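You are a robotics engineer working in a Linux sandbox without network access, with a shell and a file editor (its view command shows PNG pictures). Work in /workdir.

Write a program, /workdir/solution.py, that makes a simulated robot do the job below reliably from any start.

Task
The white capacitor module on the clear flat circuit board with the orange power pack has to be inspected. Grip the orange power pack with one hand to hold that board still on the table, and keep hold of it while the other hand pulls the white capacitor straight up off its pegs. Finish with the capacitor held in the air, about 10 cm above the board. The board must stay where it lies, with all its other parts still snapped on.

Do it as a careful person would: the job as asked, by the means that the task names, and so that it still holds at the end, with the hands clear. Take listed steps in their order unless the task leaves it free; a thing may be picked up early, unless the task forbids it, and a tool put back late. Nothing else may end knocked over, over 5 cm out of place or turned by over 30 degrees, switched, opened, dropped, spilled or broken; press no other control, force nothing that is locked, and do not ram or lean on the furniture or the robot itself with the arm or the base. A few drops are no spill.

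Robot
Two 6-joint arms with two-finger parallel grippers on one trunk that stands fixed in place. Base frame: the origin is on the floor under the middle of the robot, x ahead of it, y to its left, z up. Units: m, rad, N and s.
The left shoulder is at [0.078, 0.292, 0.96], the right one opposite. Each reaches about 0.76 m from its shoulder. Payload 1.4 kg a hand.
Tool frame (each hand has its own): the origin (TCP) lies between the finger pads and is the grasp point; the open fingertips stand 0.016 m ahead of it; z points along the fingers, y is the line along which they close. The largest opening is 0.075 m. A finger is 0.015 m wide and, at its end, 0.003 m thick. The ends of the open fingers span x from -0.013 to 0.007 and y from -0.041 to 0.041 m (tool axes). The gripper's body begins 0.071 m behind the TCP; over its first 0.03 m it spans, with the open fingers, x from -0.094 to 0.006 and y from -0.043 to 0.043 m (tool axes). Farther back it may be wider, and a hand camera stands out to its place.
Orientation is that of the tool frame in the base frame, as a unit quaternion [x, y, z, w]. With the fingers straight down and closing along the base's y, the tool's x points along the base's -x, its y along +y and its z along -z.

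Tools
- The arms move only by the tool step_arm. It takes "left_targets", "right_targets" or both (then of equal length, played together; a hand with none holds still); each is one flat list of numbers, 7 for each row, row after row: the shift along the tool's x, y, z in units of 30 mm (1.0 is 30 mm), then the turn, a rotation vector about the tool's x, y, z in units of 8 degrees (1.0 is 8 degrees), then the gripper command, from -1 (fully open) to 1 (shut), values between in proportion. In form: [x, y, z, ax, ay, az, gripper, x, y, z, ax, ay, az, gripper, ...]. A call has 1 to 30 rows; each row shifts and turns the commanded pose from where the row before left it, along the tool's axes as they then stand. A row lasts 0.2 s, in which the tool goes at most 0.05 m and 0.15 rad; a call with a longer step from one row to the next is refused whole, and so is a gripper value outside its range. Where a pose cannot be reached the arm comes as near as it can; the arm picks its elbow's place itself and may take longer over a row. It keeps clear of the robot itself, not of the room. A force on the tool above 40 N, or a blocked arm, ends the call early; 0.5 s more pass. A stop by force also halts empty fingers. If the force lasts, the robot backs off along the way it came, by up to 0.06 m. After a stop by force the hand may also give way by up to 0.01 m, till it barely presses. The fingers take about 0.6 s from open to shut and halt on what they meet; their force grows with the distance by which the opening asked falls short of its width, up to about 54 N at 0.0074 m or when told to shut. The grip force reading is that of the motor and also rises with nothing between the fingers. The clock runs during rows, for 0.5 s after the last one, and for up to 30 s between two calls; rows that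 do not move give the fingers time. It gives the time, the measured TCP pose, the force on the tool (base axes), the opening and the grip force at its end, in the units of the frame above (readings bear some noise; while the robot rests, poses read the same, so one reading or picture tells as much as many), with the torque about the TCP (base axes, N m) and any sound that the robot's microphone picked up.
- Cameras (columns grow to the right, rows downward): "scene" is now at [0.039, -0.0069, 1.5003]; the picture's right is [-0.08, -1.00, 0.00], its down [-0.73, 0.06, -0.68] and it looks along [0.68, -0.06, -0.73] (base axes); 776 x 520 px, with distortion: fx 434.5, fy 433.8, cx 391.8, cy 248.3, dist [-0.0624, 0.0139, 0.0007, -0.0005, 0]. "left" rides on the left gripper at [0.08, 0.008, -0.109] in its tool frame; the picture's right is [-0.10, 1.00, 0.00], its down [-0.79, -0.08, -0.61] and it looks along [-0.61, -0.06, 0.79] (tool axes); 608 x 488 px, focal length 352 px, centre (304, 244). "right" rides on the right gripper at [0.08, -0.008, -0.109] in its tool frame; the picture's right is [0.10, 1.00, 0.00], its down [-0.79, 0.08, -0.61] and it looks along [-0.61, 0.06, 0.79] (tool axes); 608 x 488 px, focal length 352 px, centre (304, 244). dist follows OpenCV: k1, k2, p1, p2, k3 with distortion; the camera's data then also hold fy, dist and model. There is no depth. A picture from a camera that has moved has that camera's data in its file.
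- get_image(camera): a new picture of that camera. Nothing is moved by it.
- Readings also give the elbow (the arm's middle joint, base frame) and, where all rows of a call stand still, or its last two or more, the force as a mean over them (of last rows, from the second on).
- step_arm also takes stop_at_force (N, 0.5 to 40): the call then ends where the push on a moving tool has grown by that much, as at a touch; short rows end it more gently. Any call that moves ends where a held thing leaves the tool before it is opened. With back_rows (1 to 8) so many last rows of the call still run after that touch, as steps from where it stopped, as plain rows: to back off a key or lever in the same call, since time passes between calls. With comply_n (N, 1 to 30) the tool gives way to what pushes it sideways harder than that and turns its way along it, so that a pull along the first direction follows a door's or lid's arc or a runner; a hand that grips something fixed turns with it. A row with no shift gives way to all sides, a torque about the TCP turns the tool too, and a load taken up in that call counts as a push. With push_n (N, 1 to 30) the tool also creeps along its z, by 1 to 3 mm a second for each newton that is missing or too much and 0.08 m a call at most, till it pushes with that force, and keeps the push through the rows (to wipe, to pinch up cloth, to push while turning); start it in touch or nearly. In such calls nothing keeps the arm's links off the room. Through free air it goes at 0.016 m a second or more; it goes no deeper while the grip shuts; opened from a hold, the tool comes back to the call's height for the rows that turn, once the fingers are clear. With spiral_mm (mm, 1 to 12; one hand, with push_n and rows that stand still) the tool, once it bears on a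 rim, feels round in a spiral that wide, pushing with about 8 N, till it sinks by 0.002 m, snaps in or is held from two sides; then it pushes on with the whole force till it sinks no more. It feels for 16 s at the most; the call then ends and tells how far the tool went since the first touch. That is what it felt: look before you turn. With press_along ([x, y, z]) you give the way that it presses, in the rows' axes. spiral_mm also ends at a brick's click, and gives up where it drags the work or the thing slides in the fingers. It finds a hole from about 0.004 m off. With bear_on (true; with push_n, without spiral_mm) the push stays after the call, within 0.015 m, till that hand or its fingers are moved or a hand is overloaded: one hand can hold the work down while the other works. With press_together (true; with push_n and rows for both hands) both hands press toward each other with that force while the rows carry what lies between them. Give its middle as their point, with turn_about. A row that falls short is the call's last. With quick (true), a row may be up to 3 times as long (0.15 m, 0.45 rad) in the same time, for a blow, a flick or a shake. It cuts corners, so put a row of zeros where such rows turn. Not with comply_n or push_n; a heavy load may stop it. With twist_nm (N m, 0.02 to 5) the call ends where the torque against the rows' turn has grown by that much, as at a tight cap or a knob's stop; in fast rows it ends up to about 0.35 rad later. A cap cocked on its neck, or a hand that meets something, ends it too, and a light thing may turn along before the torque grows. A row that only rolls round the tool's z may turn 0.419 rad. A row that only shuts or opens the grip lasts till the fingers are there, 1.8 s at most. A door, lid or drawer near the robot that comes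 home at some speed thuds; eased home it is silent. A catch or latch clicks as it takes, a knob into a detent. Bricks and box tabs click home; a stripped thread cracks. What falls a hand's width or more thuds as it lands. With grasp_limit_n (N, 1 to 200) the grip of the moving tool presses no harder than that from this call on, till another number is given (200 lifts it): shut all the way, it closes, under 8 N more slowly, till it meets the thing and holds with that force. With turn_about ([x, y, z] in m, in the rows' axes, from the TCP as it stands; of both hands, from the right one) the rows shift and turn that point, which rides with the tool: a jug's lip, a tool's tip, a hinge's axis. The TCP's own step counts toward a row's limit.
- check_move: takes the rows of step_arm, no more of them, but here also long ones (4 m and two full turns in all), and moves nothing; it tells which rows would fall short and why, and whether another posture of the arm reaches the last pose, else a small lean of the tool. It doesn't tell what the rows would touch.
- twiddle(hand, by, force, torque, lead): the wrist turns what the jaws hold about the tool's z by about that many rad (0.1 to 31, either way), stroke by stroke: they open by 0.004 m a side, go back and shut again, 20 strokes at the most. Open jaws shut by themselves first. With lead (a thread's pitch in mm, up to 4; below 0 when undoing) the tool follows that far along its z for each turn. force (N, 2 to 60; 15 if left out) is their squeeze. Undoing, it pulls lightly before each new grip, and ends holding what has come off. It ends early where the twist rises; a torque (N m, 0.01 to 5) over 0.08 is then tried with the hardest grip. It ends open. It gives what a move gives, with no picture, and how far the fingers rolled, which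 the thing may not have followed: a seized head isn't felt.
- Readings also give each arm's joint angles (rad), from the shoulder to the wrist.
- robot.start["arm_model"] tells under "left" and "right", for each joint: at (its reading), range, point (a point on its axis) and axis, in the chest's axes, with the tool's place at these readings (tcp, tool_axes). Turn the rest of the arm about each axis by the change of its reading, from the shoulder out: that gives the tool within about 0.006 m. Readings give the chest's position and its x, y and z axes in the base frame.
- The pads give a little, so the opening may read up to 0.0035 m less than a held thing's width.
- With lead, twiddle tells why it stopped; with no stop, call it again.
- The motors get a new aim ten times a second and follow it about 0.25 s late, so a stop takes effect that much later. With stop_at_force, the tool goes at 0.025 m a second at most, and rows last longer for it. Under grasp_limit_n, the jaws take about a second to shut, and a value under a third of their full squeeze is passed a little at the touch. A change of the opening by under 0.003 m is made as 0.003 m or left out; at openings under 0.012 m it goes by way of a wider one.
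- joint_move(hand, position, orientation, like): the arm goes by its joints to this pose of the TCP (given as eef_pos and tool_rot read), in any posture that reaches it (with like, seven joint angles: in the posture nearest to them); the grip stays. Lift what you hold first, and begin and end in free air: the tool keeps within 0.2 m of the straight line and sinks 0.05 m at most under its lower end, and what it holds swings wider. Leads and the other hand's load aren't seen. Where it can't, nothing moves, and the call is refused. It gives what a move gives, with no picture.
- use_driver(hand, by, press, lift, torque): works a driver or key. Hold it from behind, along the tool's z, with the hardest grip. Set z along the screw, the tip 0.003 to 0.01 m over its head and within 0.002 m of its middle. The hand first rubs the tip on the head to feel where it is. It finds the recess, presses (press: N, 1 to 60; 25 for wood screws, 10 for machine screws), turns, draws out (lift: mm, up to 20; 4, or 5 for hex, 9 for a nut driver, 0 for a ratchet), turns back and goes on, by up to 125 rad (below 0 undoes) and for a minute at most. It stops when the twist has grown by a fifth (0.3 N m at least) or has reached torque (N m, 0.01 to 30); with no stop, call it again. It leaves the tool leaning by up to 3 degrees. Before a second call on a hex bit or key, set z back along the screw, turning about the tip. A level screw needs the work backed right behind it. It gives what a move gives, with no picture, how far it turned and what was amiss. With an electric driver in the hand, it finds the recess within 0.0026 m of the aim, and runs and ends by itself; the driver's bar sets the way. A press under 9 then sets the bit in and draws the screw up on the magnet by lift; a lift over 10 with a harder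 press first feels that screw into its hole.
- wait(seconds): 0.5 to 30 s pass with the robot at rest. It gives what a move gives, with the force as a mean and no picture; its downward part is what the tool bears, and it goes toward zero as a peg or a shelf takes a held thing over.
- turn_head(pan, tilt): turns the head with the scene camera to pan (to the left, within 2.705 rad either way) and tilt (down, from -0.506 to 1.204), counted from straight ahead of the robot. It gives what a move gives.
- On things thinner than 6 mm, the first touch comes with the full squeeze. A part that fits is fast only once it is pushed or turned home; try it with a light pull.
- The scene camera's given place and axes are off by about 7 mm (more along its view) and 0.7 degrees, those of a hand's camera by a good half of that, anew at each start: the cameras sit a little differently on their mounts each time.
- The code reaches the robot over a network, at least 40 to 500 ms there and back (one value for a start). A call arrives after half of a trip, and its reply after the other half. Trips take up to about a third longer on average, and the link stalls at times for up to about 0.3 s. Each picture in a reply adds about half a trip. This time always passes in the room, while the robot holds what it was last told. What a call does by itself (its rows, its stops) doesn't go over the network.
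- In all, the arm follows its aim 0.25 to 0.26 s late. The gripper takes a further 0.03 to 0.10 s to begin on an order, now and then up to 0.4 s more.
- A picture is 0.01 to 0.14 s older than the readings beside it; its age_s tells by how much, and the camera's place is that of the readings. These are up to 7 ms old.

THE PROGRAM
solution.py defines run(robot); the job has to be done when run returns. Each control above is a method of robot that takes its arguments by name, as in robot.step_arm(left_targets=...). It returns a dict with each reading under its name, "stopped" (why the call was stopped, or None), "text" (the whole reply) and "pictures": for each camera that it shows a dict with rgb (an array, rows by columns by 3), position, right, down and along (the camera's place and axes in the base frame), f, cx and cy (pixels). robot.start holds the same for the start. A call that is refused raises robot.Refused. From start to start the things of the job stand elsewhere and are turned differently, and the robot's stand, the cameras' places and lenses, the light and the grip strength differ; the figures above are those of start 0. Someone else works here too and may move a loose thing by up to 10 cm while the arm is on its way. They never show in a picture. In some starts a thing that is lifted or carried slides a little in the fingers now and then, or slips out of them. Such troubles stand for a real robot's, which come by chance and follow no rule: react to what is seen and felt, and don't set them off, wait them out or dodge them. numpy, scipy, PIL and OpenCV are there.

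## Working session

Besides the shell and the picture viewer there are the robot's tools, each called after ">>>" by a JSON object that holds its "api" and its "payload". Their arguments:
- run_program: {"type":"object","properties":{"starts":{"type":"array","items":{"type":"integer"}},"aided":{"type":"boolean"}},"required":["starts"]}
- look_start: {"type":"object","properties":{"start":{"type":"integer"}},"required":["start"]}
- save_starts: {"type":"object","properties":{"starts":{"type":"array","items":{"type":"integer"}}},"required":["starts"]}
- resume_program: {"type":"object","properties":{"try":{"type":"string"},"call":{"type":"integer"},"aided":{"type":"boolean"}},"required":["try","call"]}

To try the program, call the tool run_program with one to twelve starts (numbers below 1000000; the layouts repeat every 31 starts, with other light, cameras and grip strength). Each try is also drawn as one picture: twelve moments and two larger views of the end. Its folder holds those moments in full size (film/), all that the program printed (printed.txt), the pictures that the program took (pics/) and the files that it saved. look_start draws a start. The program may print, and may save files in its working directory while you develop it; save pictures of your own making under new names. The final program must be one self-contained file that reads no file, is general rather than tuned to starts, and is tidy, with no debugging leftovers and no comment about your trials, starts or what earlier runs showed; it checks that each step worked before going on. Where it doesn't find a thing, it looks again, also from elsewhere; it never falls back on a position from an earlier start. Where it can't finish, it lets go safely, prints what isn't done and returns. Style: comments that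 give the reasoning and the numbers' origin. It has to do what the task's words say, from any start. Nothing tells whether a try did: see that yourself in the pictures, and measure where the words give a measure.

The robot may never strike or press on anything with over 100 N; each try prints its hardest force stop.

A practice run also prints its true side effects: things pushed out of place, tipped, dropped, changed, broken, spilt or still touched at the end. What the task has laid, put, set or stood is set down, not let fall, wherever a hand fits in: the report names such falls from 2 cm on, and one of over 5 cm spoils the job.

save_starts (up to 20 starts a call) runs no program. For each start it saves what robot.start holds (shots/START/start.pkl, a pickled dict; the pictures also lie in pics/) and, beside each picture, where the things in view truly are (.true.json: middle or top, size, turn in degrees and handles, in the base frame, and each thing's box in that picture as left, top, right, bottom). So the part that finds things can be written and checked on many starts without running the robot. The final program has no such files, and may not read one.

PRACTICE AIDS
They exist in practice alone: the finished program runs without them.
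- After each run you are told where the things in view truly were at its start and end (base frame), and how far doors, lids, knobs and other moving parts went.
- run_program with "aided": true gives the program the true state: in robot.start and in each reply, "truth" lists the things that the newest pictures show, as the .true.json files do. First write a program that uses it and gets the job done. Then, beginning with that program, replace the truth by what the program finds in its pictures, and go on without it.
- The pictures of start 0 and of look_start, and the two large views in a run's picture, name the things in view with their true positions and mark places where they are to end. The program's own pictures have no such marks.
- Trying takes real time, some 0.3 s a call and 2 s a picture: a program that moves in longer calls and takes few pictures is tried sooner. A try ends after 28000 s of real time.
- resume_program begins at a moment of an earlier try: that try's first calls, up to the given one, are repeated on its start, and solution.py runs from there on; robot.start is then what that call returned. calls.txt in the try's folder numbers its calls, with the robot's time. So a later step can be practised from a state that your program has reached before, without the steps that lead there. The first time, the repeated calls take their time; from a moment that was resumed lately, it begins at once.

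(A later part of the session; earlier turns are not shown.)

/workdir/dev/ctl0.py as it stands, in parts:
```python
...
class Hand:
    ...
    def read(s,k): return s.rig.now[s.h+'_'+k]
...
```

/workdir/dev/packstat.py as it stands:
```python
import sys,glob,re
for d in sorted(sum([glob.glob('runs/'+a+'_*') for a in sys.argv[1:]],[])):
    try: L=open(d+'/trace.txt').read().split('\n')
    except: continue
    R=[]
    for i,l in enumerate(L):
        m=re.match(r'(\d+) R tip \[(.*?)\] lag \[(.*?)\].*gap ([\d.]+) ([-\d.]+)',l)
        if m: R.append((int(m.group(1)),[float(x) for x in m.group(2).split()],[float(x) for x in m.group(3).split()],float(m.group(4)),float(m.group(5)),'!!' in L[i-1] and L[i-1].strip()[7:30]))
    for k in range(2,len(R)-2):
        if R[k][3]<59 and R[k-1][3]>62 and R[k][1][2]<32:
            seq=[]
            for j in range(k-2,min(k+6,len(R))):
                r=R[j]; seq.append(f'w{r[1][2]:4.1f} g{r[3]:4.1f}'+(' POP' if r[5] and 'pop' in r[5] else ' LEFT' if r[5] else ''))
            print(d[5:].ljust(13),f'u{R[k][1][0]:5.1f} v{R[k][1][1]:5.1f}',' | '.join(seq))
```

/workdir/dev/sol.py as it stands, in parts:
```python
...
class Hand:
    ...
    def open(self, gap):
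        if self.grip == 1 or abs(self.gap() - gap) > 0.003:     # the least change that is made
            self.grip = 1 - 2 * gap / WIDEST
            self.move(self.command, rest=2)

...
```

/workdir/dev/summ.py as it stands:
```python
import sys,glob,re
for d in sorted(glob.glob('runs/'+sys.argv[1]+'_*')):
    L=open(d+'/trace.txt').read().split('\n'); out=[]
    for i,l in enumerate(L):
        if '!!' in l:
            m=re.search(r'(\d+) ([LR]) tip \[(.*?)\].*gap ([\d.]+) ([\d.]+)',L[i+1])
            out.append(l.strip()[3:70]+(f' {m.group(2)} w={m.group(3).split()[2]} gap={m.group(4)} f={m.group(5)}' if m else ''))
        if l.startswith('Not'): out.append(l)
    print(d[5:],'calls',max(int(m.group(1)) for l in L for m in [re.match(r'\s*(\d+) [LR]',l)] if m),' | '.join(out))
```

```bash
cd /workdir && sed -n 330,760p dev/sol.py
```

```text
        fits += [fit(*place) for place in likely_places(camera, axes, position, table_heights)]
    count, share, R, t = max(fits, key=lambda fit: fit[0])
    # Chance, or another board of the kit, makes a handful of marks agree; fingers and glare hide
    # up to half of the true ones.
    return (R, t) if count >= 9 and share >= 0.25 else None


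def heading(R):
    """The yaw of a nearly level frame."""
    return np.arctan2(R[1, 0] - R[0, 1], R[0, 0] + R[1, 1])


# ---------------------------------------------------------------------------------------------
# Finding the capacitor after it has slipped out of the fingers

def lie_axes(lie):
    """The axes of a capacitor that lies so.

    A lie is the middle of its top (u, v, w), its swing about w, and its tilts about its own length
    and its own width.
    """
    return yawed(lie[3]) @ turn([lie[4], lie[5], 0])


class Lookalike:
    """The print on the capacitor as a camera saw it on its pegs, to know it again elsewhere.

    A view is (camera, R, t), with R, t taking the board's frame to the camera's.
    """
    SIZE = np.array([45, 15])       # in cells of 1 mm: up to the studs, whose shine comes and goes
    BORDER = 6                      # cells that the blur spoils

    def __init__(self, view, lie):
        self.pattern = self.detail(view, lie, self.SIZE)

    def detail(self, view, lie, size):
        """The fine lines in a rectangle that lies so."""
        camera, R, t = view
        xs, ys = ((np.arange(cells) - (cells - 1) / 2) * 0.001 for cells in size + 2 * self.BORDER)
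        grid = raised(np.stack(np.meshgrid(xs, ys), -1).reshape(-1, 2), 0)
        grid = lie[:3] + grid @ lie_axes(lie).T
        pixels = project(grid, R, t, camera).reshape(len(ys), len(xs), 2).astype(np.float32)
        grey = cv2.GaussianBlur(cv2.cvtColor(camera["rgb"], cv2.COLOR_RGB2GRAY), (0, 0), 0.6)
        plan = cv2.remap(np.log(grey + np.float32(12)), pixels, None, cv2.INTER_LINEAR,
                         borderMode=cv2.BORDER_REPLICATE)
        fine = cv2.GaussianBlur(plan, (0, 0), 0.6) - cv2.GaussianBlur(plan, (0, 0), 2)
        # Clipped to the print's own contrast, or the dark parts' edges would outweigh it.
        return np.clip(fine, -0.06, 0.06)[self.BORDER:-self.BORDER, self.BORDER:-self.BORDER]

    def best_near(self, view, lie, reach):
        """The best likeness within `reach` cells of a lie, and the lie that has it."""
        plan = self.detail(view, lie, self.SIZE + 2 * reach)
        likeness = cv2.matchTemplate(plan, self.pattern, cv2.TM_CCOEFF_NORMED)
        _, best, _, cell = cv2.minMaxLoc(likeness)
        shift = lie_axes(lie) @ np.r_[np.subtract(cell, reach) * 0.001, 0]
        return best, lie + np.r_[shift, 0, 0, 0]

    def refine(self, view, lie):
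        def unlikeness(x):
            # One picture hardly tells a lower place from a tilt, so the usual height is preferred.
            return 0.01 * ((x[2] - FOOT[2]) / 0.005) ** 2 - self.best_near(view, x, 0)[0]

        simplex = lie + np.vstack([np.diag([0.001, 0.001, 0.003, 0.05, 0.3, 0.2]), np.zeros(6)])
        fit = minimize(unlikeness, lie, method="Nelder-Mead",
                       options={"initial_simplex": simplex, "maxfev": 600})
        return -fit.fun, fit.x

    def find(self, view, near):
        """How the capacitor lies, if within 13 cm of a place; else None."""
        # The pattern is so small that one height serves from the table up to the top of a part.
        rough = [self.best_near(view, np.r_[near[:2], FOOT[2], swing, 0, 0], 130)
                 for swing in np.radians(np.arange(0, 360, 4))]
        rough.sort(key=lambda match: -match[0])
        fine = [self.refine(view, lie) for _, lie in rough[:8]]
        likeness, lie = max(fine, key=lambda match: match[0])
        return lie if likeness > 0.65 else None     # the print scores about 0.9, all else under 0.5


# ---------------------------------------------------------------------------------------------
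# The arms

# The corner of the fingertips on the camera's side, in the tool's frame. It is their lowest point
# when the hand leans, and it is this point that is steered.
TIP = np.array([0.0055, 0, 0.016])
WIDEST = 0.075
# How far the tool's tilt is in doubt (rad): as read, and shortly after a look has corrected it.
FIRST_TILT, LATER_TILT = 0.1, 0.01


def camera_place(grey, camera, axes, nominal, gap):
    """Where a hand's camera truly sits on its tool, told by the open fingertips; or None.

    The mount is off by up to 2 cm along the view, far more than the grips allow.
    """
    zoom, corners = 4, []

    def pixel(point, place):
        return project((point - place)[None], axes.T, 0, camera)[0]

    for side in (-1, 1):
        x0, y0 = (pixel(TIP + [0, side * gap / 2, 0], nominal) - [45, 35]).astype(int)
        window = cv2.GaussianBlur(grey, (0, 0), 0.7)[y0:y0 + 100, x0:x0 + 90]
        window = cv2.resize(window, None, fx=zoom, fy=zoom, interpolation=cv2.INTER_LINEAR)
        dark, light = np.percentile(window[-30 * zoom:], 15), np.median(window[10 * zoom:45 * zoom])
        if light < 1.8 * dark + 10:
            return None
        brush = cv2.getStructuringElement(cv2.MORPH_ELLIPSE, (3 * zoom + 1, 3 * zoom + 1))
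        mask = cv2.morphologyEx(np.uint8(window < (dark + light) / 2), cv2.MORPH_OPEN, brush)
        labels = cv2.connectedComponents(mask)[1]
        # The finger is the dark shape that comes in from below.
        finger = labels == np.bincount(labels[-1], minlength=2)[1:].argmax() + 1
        top = finger.any(1).argmax()
        if top == 0 or top + 13 * zoom > len(finger):
            return None
        rows = [np.flatnonzero(row) for row in finger[top + 8 * zoom:top + 13 * zoom]]
        if not 13 < np.mean([len(row) for row in rows]) / zoom < 20:    # merged with a dark part
            return None
        inner = np.mean([row[-1] + 1 if side < 0 else row[0] for row in rows])
        corners.append((side, x0 + inner / zoom - 0.5, y0 + top / zoom - 0.5))

    def misfit(place):
        # The top of the shape is the tip's corner; its inner edge, 10 pixels lower, is the tip's
        # end 5 mm farther along.
        return np.ravel([(pixel(TIP + [0, side * (gap / 2 + 0.001), 0], place)[1] - row,
                          pixel(TIP + [-0.005, side * gap / 2, 0], place)[0] - column)
                         for side, column, row in corners])

    fit = least_squares(misfit, nominal, x_scale=1e-3)
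    return fit.x if np.abs(fit.fun).max() < 2 else None


class Kinematics:
    """An arm's joints, to tell how easily it reaches a pose."""
    ELBOW, STRAIGHTEST = 2, 0.25    # the robot straightens its elbow no further than this (rad)
    # Room wanted before each joint's end (rad). Most for the elbow: near full stretch the soft arm
    # sags and jumps by centimetres.
    ROOM = np.array([0.4, 0.4, 0.55, 0.4, 0.4, 0.4])

    def __init__(self, start, side):
        model = start["arm_model"][side]
        moving = [i for i, (low, high) in enumerate(model["range"]) if high > low]
        chest, origin = np.array(start["chest axes"]).T, np.array(start["chest position"])
        self.rest = np.array(model["at"])[moving]
        self.low, self.high = np.array(model["range"])[moving].T
        self.low[self.ELBOW] = self.STRAIGHTEST
        self.points = np.array(model["point"])[moving] @ chest.T + origin
        self.axes = np.array(model["axis"])[moving] @ chest.T
        self.tcp, self.tool = chest @ model["tcp"] + origin, chest @ np.array(model["tool_axes"]).T

    def pose(self, angles):
        p, R = self.tcp, self.tool
        for point, axis, angle in list(zip(self.points, self.axes, angles - self.rest))[::-1]:
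            M = turn(axis * angle)
            p, R = M @ (p - point) + point, M @ R
        return p, R

    def ease(self, p, R):
        """The share of the wanted room that the joints have at this pose.

        For a pose out of reach it is negative, and tells the metres that are missing.
        """
        def misfit(angles):
            q, S = self.pose(angles)
            return np.r_[q - p, 0.2 * turn_vector(S @ R.T)]

        first = np.clip(self.rest, self.low + 0.01, self.high - 0.01)
        fit = least_squares(misfit, first, bounds=(self.low, self.high), xtol=1e-5)
        miss = np.linalg.norm(fit.fun)
        room = np.minimum(fit.x - self.low, self.high - fit.x)
        return -miss if miss > 0.001 else (room / self.ROOM).min()


class Link:
    """The robot and its latest readings."""

    def __init__(self, robot):
        self.robot, self.now = robot, robot.start
        self.unsnapped = 0          # parts heard coming off their snaps, less those going back on

    def call(self, name, **arguments):
        try:
            reply = getattr(self.robot, name)(**arguments)
        except self.robot.Refused as refusal:
            raise GiveUp(f"the robot refused {name}: {refusal}") from refusal
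        for line in reply["text"].splitlines():
            if line.startswith("heard"):
                self.unsnapped += line.count("pop") - line.count("snap")
        if "left_eef_pos" in reply:
            self.now = reply
        return reply

    def picture(self, camera):
        return undistorted(self.call("get_image", camera=camera)["pictures"][camera])

    def move(self, goals, step=0.03, rest=0, **options):
        """Send hands ({hand: pose}) straight to these poses, `step` a row, then rest some rows.

        Returns whether the move ran to its end.
        """
        def targets(paths):
            return {hand.side + "_targets": hand.rows(path) for hand, path in paths.items()}

        count = min(max(hand.rows_needed(*goal, step) for hand, goal in goals.items()), 30 - rest)
        paths = {hand: hand.path(*goal, count) for hand, goal in goals.items()}
        # Every gentle push rests on knowing the commanded pose, and a row out of reach would leave
        # it unknown. So the move ends before such a row.
        verdict = self.call("check_move", **targets(paths))["text"]
        end = min(map(int, re.findall(r"fall short: row (\d+)", verdict)), default=count + 1)
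        rest = max(rest, 1) if end == 1 else rest
        paths = {hand: path[:end] + [path[end - 1]] * rest for hand, path in paths.items()}
        reply = self.call("step_arm", **targets(paths), **options)
        stopped = reply["stopped"] or "out of reach" in reply["text"]
        for hand, path in paths.items():
            hand.command = hand.pose() if stopped else path[-1]
        return end > count and not stopped


class Hand:
    """One hand, with its own idea of where the board lies in terms of its readings."""

    def __init__(self, link, side, roll=0):
        self.link, self.side = link, side
        self.arm = Kinematics(link.robot.start, side)
        self.home = self.command = self.pose()
        self.grip = -1.0
        self.origin, self.yaw = None, None      # the board's
        self.view = None                        # the last picture, with the board's pose in it
        self.sag = np.eye(3)                    # turns the tool's axes as read into the true ones
        self.lean, self.roll = None, roll       # degrees, as in tool_axes
        self.swing = 0.0                        # rad about the vertical, from closing along v
        camera = link.now["pictures"].get(side) or link.picture(side)
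        p, R = self.pose()
        self.camera_axes = R.T @ np.c_[camera["right"], camera["down"], camera["along"]]
        self.given_place, self.camera_place = R.T @ (camera["position"] - p), None
        self.brightest = camera["rgb"].mean(2).astype(np.float32)

    def pose(self):
        now = self.link.now
        return (np.array(now[self.side + "_eef_pos"]),
                Rotation.from_quat(now[self.side + "_tool_rot"]).as_matrix())

    def gap(self):
        return self.link.now[self.side + "_finger_gap"]

    def holds(self, gaps):
        """Whether the fingers are shut on something of this width."""
        return self.grip == 1 and gaps[0] < self.gap() < gaps[1]

    def tip(self):
        """Where the fingertips are on the board."""
        p, R = self.pose()
        return yawed(self.yaw).T @ (p - self.origin + self.sag @ R @ TIP)

    def is_at(self, tip, tolerance):
        """Whether the fingertips are within `tolerance` of a place: across, along the grip, up."""
        return bool((np.abs((self.tip() - tip) @ yawed(self.swing)) < tolerance).all())

    def goal(self, tip, lean=None):
        """The readings that put the fingertips at this place on the board."""
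        R = yawed(self.yaw + self.swing) @ tool_axes(lean or self.lean, self.roll)
        return self.origin + yawed(self.yaw) @ tip - R @ TIP, self.sag.T @ R

    def plan_lean(self, *tips):
        """Lean the hand as little as lets it reach these places with room in every joint.

        Beyond 40 degrees the camera would come down on the things on the table.
        """
        ease = {}
        for lean in range(14, 41, 2):
            ease[lean] = min(self.arm.ease(*self.goal(tip, lean)) for tip in tips)
            if ease[lean] >= 1:
                break
        self.lean = max(ease, key=ease.get)
        if ease[self.lean] < -0.02:             # more than the board's place can be in doubt
            raise GiveUp(f"the board lies beyond the {self.side} arm's reach")

    def rows_needed(self, p, R, step):
        p0, R0 = self.command
        angle = np.linalg.norm(turn_vector(R0.T @ R))
        return int(np.ceil(max(np.linalg.norm(p - p0) / step, angle / 0.12, 1)))   # 0.15 allowed

    def path(self, p, R, count):
        """The poses on the straight way from the present command to this pose, ends included."""
        p0, R0 = self.command
        twist = turn_vector(R0.T @ R)
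        return [(p0 + k * (p - p0), R0 @ turn(k * twist)) for k in np.linspace(0, 1, count + 1)]

    def rows(self, path):
        """A path as step_arm takes it: steps along the tool's axes, of 30 mm and 8 degrees."""
        rows = []
        for (p, R), (q, S) in zip(path, path[1:]):
            rows += [*(R.T @ (q - p) / 0.03), *(np.degrees(turn_vector(R.T @ S)) / 8), self.grip]
        return [float(number) for number in rows]

    def move(self, goal, **options):
        return self.link.move({self: goal}, **options)

    def shift(self, rise, **options):
        return self.move((self.command[0] + [0, 0, rise], self.command[1]), **options)

    def lag(self):
        """How far the hand stands above its command."""
        return self.pose()[0][2] - self.command[0][2]

    def steady(self):
        """Command the pose that the hand has: a joint left on the verge of slipping creeps on."""
        self.move(self.pose(), step=0.004)

    def bear(self, depth, floor=np.inf):
        """Command the fingertips `depth` below where they are, or below `floor` if that is lower.

        Friction takes up the first 7 mm; each millimetre beyond presses with a third of a newton.
        """
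        self.shift(self.lag() + min(floor - self.tip()[2], 0) - depth, step=0.002)

    def rise(self, height, step):
        """Go straight up after having come down.

        Each joint trails its command by its own friction, and the slackest would set off first and
        pull the hand sideways. So the command first goes as far above the hand as it was below.
        """
        (p, R), (commanded, axes) = self.pose(), self.command
        return (self.move((2 * p - commanded, R @ axes.T @ R), step=0.004)
                and self.shift(height, step=step))

    def settle(self, tip, tolerance, step=0.01, tries=6):
        """Bring the fingertips within `tolerance` of a place on the board.

        Friction holds the joints short of their command, so the command is moved on by what is
        still missing; by less of it in later tries, since a joint that breaks loose overshoots.
        """
        p, R = self.goal(tip)
        for gain in [1, 1] + [0.7] * (tries - 2):
            if self.is_at(tip, tolerance):
                return True
            at, axes = self.pose()
            missing, twist = p - at, turn(gain * turn_vector(R @ axes.T))
            near = np.linalg.norm(missing) < 0.008
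            moved = self.move((self.command[0] + gain * missing, twist @ self.command[1]),
                              step=0.002 if near else step, rest=1)
            # Friction and sag account for a lag of about 0.01 m; twice that is an obstacle.
            if not moved or np.linalg.norm(self.command[0] - self.pose()[0]) > 0.022:
                return False
        return self.is_at(tip, tolerance)

    def open(self, gap):
        if self.grip == 1 or abs(self.gap() - gap) > 0.003:     # the least change that is made
            self.grip = 1 - 2 * gap / WIDEST
            self.move(self.command, rest=2)

    def release(self):
        """Open by 4 mm a side, and stop bearing down in the same row.

        Any sooner, and the shut fingers would ride up sloping walls; later, the hand would sink.
        """
        self.grip = 1 - 2 * min(self.gap() + 0.008, WIDEST) / WIDEST
        self.shift(max(self.lag() - 0.002, 0), step=0.02, rest=3)

    def squeeze(self, *forces):
        """Shut with each force in turn. Weak fingers centre the soft arm without shoving."""
        for force in forces:
            rest, self.grip = (3 if self.grip == 1 else 8), 1.0
            self.move(self.command, rest=rest, grasp_limit_n=force)

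    def calibrate(self):
        """Find the camera's true place from the open fingers; False if they don't stand out."""
        camera = self.link.picture(self.side)
        # The fingers stay put in the picture while the background moves, so the brightest value
        # of each pixel so far shows them dark on a clean ground.
        self.brightest = np.maximum(self.brightest, camera["rgb"].mean(2).astype(np.float32))
        self.camera_place = camera_place(self.brightest, camera, self.camera_axes,
                                         self.given_place, self.gap())
        return self.camera_place is not None

    def look(self, drawing=WHOLE_BOARD, tilt_doubt=FIRST_TILT):
        """Take the board's place from a new picture; False if the board isn't in it."""
        camera = self.link.picture(self.side)
        # The arm creeps on after a move, so its readings are taken from the picture's own data.
        read = np.c_[camera["right"], camera["down"], camera["along"]] @ self.camera_axes.T
        p = camera["position"] - read @ self.given_place
        self.link.now = {**self.link.now, self.side + "_eef_pos": p,
                         self.side + "_tool_rot": Rotation.from_matrix(read).as_quat()}
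        read = self.pose()[1]
        true = self.sag @ read
        found = locate_board(drawing, camera, true @ self.camera_axes, p + true @ self.camera_place,
                             [self.origin[2]], tilt_doubt, (self.origin, self.yaw))
        if found is None:
            return False
        R, t = found
        self.view = (camera, R, t)
        tool = R.T @ self.camera_axes.T                     # the tool's axes and place on the board
        tcp = -R.T @ t - tool @ self.camera_place
        # The board lies level, so whatever tilt it seems to have is the arm's error.
        self.yaw = heading(read @ tool.T)
        self.origin = p - yawed(self.yaw) @ tcp
        self.sag = yawed(self.yaw) @ tool @ read.T
        return True


# ---------------------------------------------------------------------------------------------
# The job

# The pack is taken by the end walls of its housing, half way up, and far enough towards +u for
# the leaning fingers to pass behind its lead.
PACK = np.array([-0.075, -0.087, 0.0165])
# These walls slope unequally (24 and 13 degrees), so a level grip would lever the pack off its
# snaps. With the +v finger the lower, the squeeze bears that end down instead.
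PACK_ROLL = 8
PACK_OPENING = 0.064                # housing 0.055 long; any wider and a finger meets its stud
PACK_GAP = (0.045, 0.058)           # what the housing reads between the fingers, from top to foot
DEEP_GAP = 0.048                    # any less, and the higher finger has only the top edge

# The capacitor is taken across its middle, between its two snaps, with the tips on the board.
ON_PEGS = np.array([0, 3.5 * PITCH, SURFACE + THICK, 0, 0, 0])      # as in lie_axes
CAP_OPENING = 0.036                 # module 0.022 wide; the next pegs stand 0.028 from its middle
CAP_WIDTH, CAP_GAP = 0.022, (0.017, 0.026)
LIFT = np.array([0, 0, 0.10])
HOVER = np.array([-0.015, 0, 0.085])    # above the lead's arch (0.065), and a wide view
# Off the board's two ends, which are 0.14 from its middle, and well above all things on the table.
ASIDE = {"right": np.array([-0.12, -0.21, 0.12]), "left": np.array([-0.04, 0.21, 0.12])}


def above(place, height):
    return np.array([place[0], place[1], height])


def capacitor_grip(lie):
    """Where the fingertips' corner goes to take a capacitor that lies so, and the hand's swing.

    That is 4 mm short of its middle, to centre the pads, and 1.5 mm above its lowest edge.
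    """
```

```bash
cd /workdir && sed -n 760,1040p dev/sol.py
```

```text
    """
    swing, tilt = (lie[3] + np.pi / 2) % np.pi - np.pi / 2, lie[4]
    middle = lie[:3] + lie_axes(lie) @ [0, 0, -THICK / 2]
    down = (THICK * np.cos(tilt) + CAP_WIDTH * abs(np.sin(tilt))) / 2
    return middle + yawed(swing) @ [-0.004, 0, 0.0015 - down], swing


def roomy_places(place, swing):
    """Places along a loose capacitor; first the ones near `place` with no part under a finger."""
    fingers = [(x, y, 0) for x in (0, 0.007, 0.014) for y in (-0.02, -0.014, 0.014, 0.02)]

    def room(along):
        points = place + np.add(fingers, [along, 0, 0]) @ yawed(swing).T
        return min(0.004, *map(BARE_BOARD.room, points))        # the steering's error and to spare

    alongs = sorted((0, -0.007, 0.007, -0.014, 0.014, -0.021, 0.021), key=room, reverse=True)
    return [place + yawed(swing) @ [along, 0, 0] for along in alongs]


CAP, _ = capacitor_grip(ON_PEGS)


class Job:
    def __init__(self, robot):
        self.link = Link(robot)
        self.holder, self.puller = Hand(self.link, "right", PACK_ROLL), Hand(self.link, "left")
        self.hands = (self.holder, self.puller)
        self.lookalike = None
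        self.taken_from = CAP
        self.held_at = None                     # the board's origin, as the free hand saw it held

    def find_board(self):
        """Find the board with the head camera; if need be look again, with the arms aside."""
        for view in (None, (0, 0.9), (0.5, 0.9), (-0.5, 0.9), (0, 0.6), (0, 1.15)):
            if view:
                self.link.move({hand: (np.array([0.25, y, hand.home[0][2]]), hand.home[1])
                                for hand, y in ((self.holder, -0.35), (self.puller, 0.35))})
                self.link.call("turn_head", pan=view[0], tilt=view[1])
            camera = self.link.picture("scene")
            axes = np.c_[camera["right"], camera["down"], camera["along"]]
            # Any table that the arms can work on; the fit tells its height by the board's size.
            found = locate_board(WHOLE_BOARD, camera, axes, camera["position"],
                                 np.arange(0.68, 0.93, 0.04), tilt_doubt=0.03)
            if found:
                for hand in self.hands:
                    hand.origin = camera["position"] + axes @ found[1]
                    hand.yaw = heading(axes @ found[0])
                return
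        raise GiveUp("the board with the orange power pack is nowhere to be seen")

    def calibrate(self):
        """Stop beside the board, where each camera sees its fingertips against the bare table."""
        waiting = self.hands
        for offset in ([0, 0, 0], [0.02, 0.04, 0.02], [0, -0.04, 0.04], [0.02, 0.08, 0],
                       [0, -0.08, 0.06]):
            goals = {}
            for hand in waiting:
                outwards = np.sign(ASIDE[hand.side][1])
                place = ASIDE[hand.side] + np.multiply(offset, [1, outwards, 1])
                hand.plan_lean(place)
                goals[hand] = hand.goal(place)
            self.link.move(goals)
            waiting = [hand for hand in waiting if not hand.calibrate()]
            if not waiting:
                return
        raise GiveUp("a hand's camera does not show its fingertips")

    def hover(self):
        """Bring both hands over their parts, following the board if it has been moved."""
        for _ in range(5):
            self.holder.plan_lean(PACK, PACK + HOVER)
            self.puller.plan_lean(CAP, CAP + LIFT)
            self.link.move({self.holder: self.holder.goal(PACK + HOVER),
                            self.puller: self.puller.goal(CAP + HOVER)}, rest=2)
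            seeing = [hand for hand in self.hands if hand.look()]
            if not seeing:
                self.find_board()
                continue
            for hand in self.hands:
                if hand not in seeing:
                    hand.origin, hand.yaw = seeing[0].origin, seeing[0].yaw
            if len(seeing) == 2 and self.holder.is_at(PACK + HOVER, 0.025):
                self.holder.plan_lean(PACK, above(PACK, 0.055))
                self.puller.plan_lean(CAP, CAP + LIFT)
                return
        raise GiveUp("the hands' cameras get no steady view of the board")

    def descend(self, hand, place, opening, tolerance, looking=True):
        """Lower the open fingers round a part, looking twice on the way."""
        if not hand.move(hand.goal(above(place, 0.055)), step=0.01, rest=2):
            return False
        for height, slack in ((0.055, 0.006), (0.032, 0.003)):
            hand.settle(above(place, height), [2 * slack, slack, 2 * slack], step=0.005, tries=3)
            # Between two looks the readings drift by a few millimetres; more means the board moved.
            before = hand.tip()
            if looking and not (hand.look(tilt_doubt=LATER_TILT) and hand.is_at(before, 0.01)):
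                return False
            if not hand.is_at(above(place, height), 4 * slack):
                return False
            hand.open(opening)
        return hand.settle(place, tolerance, step=0.004, tries=8)

    def back_off(self, hand):
        """Open a little and rise clear of the parts."""
        if hand.grip == 1:
            hand.release()
        if hand.tip()[2] < 0.04:
            hand.rise(0.03, step=0.005)
        clear = above(hand.tip(), 0.1) + [HOVER[0], 0, 0]
        hand.plan_lean(clear)
        hand.move(hand.goal(clear), step=0.01)

    def hold_pack(self):
        hand, place, unsnapped = self.holder, PACK, self.link.unsnapped
        for _ in range(5):
            self.hover()
            deep = False
            if self.descend(hand, place, PACK_OPENING, [0.003, 0.0015, 0.002]):
                # Moving jaws shake the joints loose, and the hand then makes for its command. So
                # that goes just below the aim, as the sloping walls push the fingers up.
                hand.bear(0.0025, place[2])
                hand.squeeze(10)
                # The housing tapers, so the opening tells how far down the fingers truly are.
                deep = hand.holds((DEEP_GAP, PACK_GAP[1]))
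                if deep:
                    # 3 N downwards pin the board to the table; a light grip spares the snaps.
                    hand.bear(0.016)
                    hand.squeeze(15)
                elif hand.gap() <= DEEP_GAP:
                    place = place - [0, 0, 0.0015]
            if self.link.unsnapped > unsnapped:
                raise GiveUp("the power pack has come off its snaps, so it cannot hold the board")
            if deep and hand.holds(PACK_GAP) and hand.is_at(place, 0.008):
                return
            self.back_off(hand)
        raise GiveUp("the power pack could not be gripped")

    def release_pack(self):
        if self.holder.grip == 1:
            self.back_off(self.holder)

    def reach_seated(self):
        """With the board held, bring the other hand's pads against the capacitor on its pegs."""
        hand = self.puller
        if not self.holder.holds(PACK_GAP):
            self.release_pack()
            self.hold_pack()
        if not hand.look():
            return False
        if not self.lookalike:
            self.lookalike, self.held_at = Lookalike(hand.view, ON_PEGS), hand.origin
        hand.plan_lean(CAP, CAP + LIFT)
        if not self.descend(hand, CAP, CAP_OPENING, [0.003, 0.001, 0.003]):
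            return False
        hand.open(CAP_WIDTH)                    # both pads touch before either presses
        return True

    def reach_loose(self, place, swing):
        """Bring the open fingers round a capacitor that has fallen."""
        hand, holder = self.puller, self.holder
        if place[1] < 0.04:                     # so near the pack that the hands would meet
            self.release_pack()
            holder.plan_lean(ASIDE[holder.side])
            holder.move(holder.goal(ASIDE[holder.side]))
        hand.swing = swing
        hand.plan_lean(place, place + LIFT)
        # Its height is known to 4 mm only, so the fingers stop that much short. The board may be
        # out of sight here; the readings serve, as the fingers draw a loose part to their middle.
        return self.descend(hand, place + [0, 0, 0.004], CAP_OPENING, [0.003, 0.002, 0.003],
                            looking=False)

    def grip_capacitor(self, lie, choice):
        """Shut the free hand on the capacitor; False if that fails."""
        hand = self.puller
        place, swing = capacitor_grip(lie)
        seated = np.linalg.norm(place - CAP) < 0.003 and abs(swing) < 0.05
        place = CAP if seated else roomy_places(place, swing)[choice]
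        if not (self.reach_seated() if seated else self.reach_loose(place, swing)):
            return False
        hand.bear(0.0135, place[2])             # the tips go down to what it lies on, with 2 N
        hand.squeeze(6, 20, 200)                # in the end the full grip: the part is thin
        return (hand.holds(CAP_GAP) and hand.is_at(place, 0.008)
                and (self.holder.holds(PACK_GAP) or not seated))

    def find_capacitor(self):
        """Look for the capacitor from several sides. The camera sees ahead of the fingers."""
        hand = self.puller
        hand.swing = 0.0
        hand.open(WIDEST)
        for offset in ([-0.03, 0, 0], [-0.02, 0.06, 0.03], [-0.08, 0, 0], [-0.04, -0.03, 0.05],
                       [0.03, 0.02, 0.02]):
            place = CAP + HOVER + offset
            hand.plan_lean(place)
            hand.move(hand.goal(place), step=0.02, rest=2)
            lie = self.lookalike.find(hand.view, CAP + offset) if hand.look(BARE_BOARD) else None
            if lie is not None:
                return lie
        raise GiveUp("the capacitor slipped out of the fingers and is nowhere to be seen")

    def lift(self):
        """Pull the capacitor straight up to its height; False if it doesn't come along."""
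        hand = self.puller
        self.taken_from = hand.tip()
        hand.rise(0.02, step=0.003)
        # The tips are now 20 mm above the board, unless the board has come up with them.
        if hand.holds(CAP_GAP) and hand.look(BARE_BOARD, LATER_TILT):
            if hand.tip()[2] < self.taken_from[2] + 0.008:
                hand.shift(-0.04, step=0.003)   # down again by that, and by twice the lag
                return False
        height = SURFACE + LIFT[2]
        for place in (self.taken_from, CAP):    # if picked up elsewhere, it goes back over its pegs
            if not hand.holds(CAP_GAP):
                return False
            hand.settle(above(place, height), [0.006, 0.006, 0.004])
            hand.look(BARE_BOARD, LATER_TILT)
            if hand.swing:
                hand.swing = 0.0
                hand.plan_lean(CAP + LIFT)
        return hand.holds(CAP_GAP) and hand.is_at(above(CAP, height), [0.03, 0.03, 0.012])

    def release_capacitor(self):
        """Set down what the hand holds where it was taken from, and go clear."""
        hand = self.puller
        if hand.holds(CAP_GAP) and hand.tip()[2] > self.taken_from[2] + 0.005:
            hand.settle(self.taken_from + [0, 0, 0.02], 0.003)
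            hand.settle(self.taken_from, 0.003, step=0.003, tries=3)
        self.back_off(hand)

    def take_capacitor(self):
        """Pull the capacitor off and hold it up; if it slips out, find it and pick it up again."""
        lie = ON_PEGS
        for choice in (0, 0, 1, 2, 0, 1, 2, 3):
            if self.grip_capacitor(lie, choice) and self.lift():
                self.puller.steady()
                self.release_pack()
                if self.puller.holds(CAP_GAP):
                    return
            self.release_capacitor()
            if self.lookalike:
                lie = self.find_capacitor()
        raise GiveUp("the capacitor could not be gripped and lifted")

    def faults(self):
        """What else has gone wrong by the end, as far as it can be seen or heard."""
        if self.link.unsnapped > 1:
            yield "another part was heard coming off its snaps, too"
        if self.puller.look(BARE_BOARD, LATER_TILT):
            shift = np.linalg.norm((self.puller.origin - self.held_at)[:2])
            if shift > 0.01:                    # looks from different poses differ by half of that
                yield f"the board has shifted by {shift * 1000:.0f} mm"

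    def let_go(self):
        """Leave everything lying and both hands clear of the board."""
        if self.puller.view:
            self.release_capacitor()
        if self.holder.view:
            self.back_off(self.holder)


def run(robot):
    job = Job(robot)
    try:
        job.find_board()
        job.calibrate()
        job.hold_pack()
        job.take_capacitor()
        faults = list(job.faults())
    except GiveUp as reason:
        print(f"Not done: the capacitor is not held up for inspection, because {reason}.")
        try:
            job.let_go()
        except GiveUp as trouble:
            print(f"The hands could not be taken clear: {trouble}.")
    else:
        for fault in faults:
            print(f"Not done: {fault}.")
        print("The capacitor is held 10 cm above the board.")
```

```bash
cd /workdir && python dev/packstat.py 061; python dev/summ.py 061 | cut -c1-220 | head -80
```

```text
061_start152  u-74.1 v-87.8 w16.4 g64.0 | w16.6 g64.0 | w18.1 g49.3 | w17.6 g49.3 | w17.6 g49.0 | w17.9 g57.0 | w19.5 g57.0 | w37.7 g57.0
061_start153  u-75.8 v-87.4 w17.2 g64.0 | w17.1 g64.0 | w17.2 g52.8 | w16.3 g52.8 | w16.3 g52.8 | w18.4 g60.8 | w17.1 g60.8 | w42.3 g60.8
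061_start154  u-75.5 v-88.6 w16.3 g64.0 | w16.1 g64.0 | w17.3 g49.2 | w16.9 g49.2 | w16.9 g49.2 | w18.3 g57.2 | w18.5 g57.2 | w41.0 g57.2
061_start155  u-74.5 v-87.3 w17.1 g64.1 | w17.0 g64.1 | w15.8 g53.5 | w15.0 g53.5 | w15.1 g53.5 | w17.0 g61.4 | w17.6 g61.4 | w40.9 g61.4
061_start156  u-73.9 v-87.2 w17.6 g64.0 | w17.8 g64.0 | w17.7 g48.8 | w16.7 g48.8 | w16.9 g48.8 | w16.9 g56.8 | w13.4 g56.8 | w36.7 g56.8
061_start157  u-75.3 v-86.1 w17.1 g64.0 | w17.0 g64.0 | w17.1 g53.2 | w16.7 g53.2 | w16.5 g52.8 | w15.2 g60.9 | w12.6 g60.9 | w35.1 g60.9
061_start158  u-75.2 v-87.9 w16.0 g64.1 | w16.1 g64.1 | w17.5 g49.3 | w16.8 g49.3 | w16.7 g49.1 | w18.1 g57.1 | w18.2 g57.1 | w41.5 g57.1
061_start159  u-75.7 v-87.5 w16.5 g64.0 | w16.9 g64.0 | w18.7 g48.3 | w18.3 g48.3 | w18.4 g48.3 | w15.0 g56.2 | w14.1 g56.2 | w34.9 g56.2
061_start160  u-75.6 v-88.1 w15.8 g64.0 | w15.9 g64.0 | w16.8 g53.5 | w16.3 g53.5 | w16.2 g53.1 | w15.8 g61.1 | w16.4 g61.1 | w37.6 g61.1
061_start161  u-74.9 v-88.2 w18.2 g64.0 | w18.4 g64.0 | w17.6 g49.4 | w17.1 g49.4 | w17.1 g49.4 | w18.4 g57.2 | w18.5 g57.2 | w39.4 g57.2
061_start175  u-73.0 v-87.2 w15.7 g64.1 | w11.3 g64.1 | w10.7 g55.7 | w 9.9 g55.4 | w10.0 g55.4 | w 9.3 g63.6 | w 9.4 g63.6 | w28.6 g63.6
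061_start177  u-74.7 v-87.2 w15.1 g64.1 | w15.2 g64.1 | w16.5 g53.3 | w16.2 g53.3 | w16.1 g52.8 | w17.4 g60.7 | w18.6 g60.7 | w41.7 g60.7
061_start152 calls 68 50 ['heard: pop'] L w=11.3 gap=21.1 f=51.1
061_start153 calls 80 60 ['heard: pop'] L w=9.6 gap=21.3 f=53.2
061_start154 calls 73 51 ['heard: pop'] L w=5.5 gap=21.6 f=18.3
061_start155 calls 74 42 ['heard: pop'] L w=4.6 gap=22.3 f=1.7
061_start156 calls 68 40 ['heard: pop'] L w=5. gap=22.4 f=1.7
061_start157 calls 74 56 ['heard: pop'] L w=13.3 gap=21.0 f=55.0
061_start158 calls 71 47 ['heard: pop'] L w=4.7 gap=22.0 f=6.5
061_start159 calls 70 50 ['heard: pop'] L w=12.5 gap=21.3 f=48.1
061_start160 calls 68 50 ['heard: pop'] L w=10.1 gap=21.1 f=48.0
061_start161 calls 68 50 ['heard: pop'] L w=10.5 gap=21.3 f=52.7
061_start175 calls 89 59 ['heard: pop'] L w=6. gap=22.4 f=1.9
061_start177 calls 72 46 ['heard: pop'] L w=5.7 gap=22.1 f=5.4
```

```bash
cd /workdir && cp dev/sol.py dev/sol_v5.py && cp dev/sol.py solution.py && python -m pyflakes solution.py 2>/dev/null; python -c "import ast;ast.parse(open('solution.py').read())"; grep -n "open(\|print(\|import " solution.py
```

```text
10:import re
12:import cv2
13:import numpy as np
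14:from scipy.optimize import least_squares, minimize
15:from scipy.spatial.transform import Rotation
675:    def open(self, gap):
859:            hand.open(opening)
914:        hand.open(CAP_WIDTH)                    # both pads touch before either presses
948:        hand.open(WIDEST)
1028:        print(f"Not done: the capacitor is not held up for inspection, because {reason}.")
1032:            print(f"The hands could not be taken clear: {trouble}.")
1035:            print(f"Not done: {fault}.")
1036:        print("The capacitor is held 10 cm above the board.")
```

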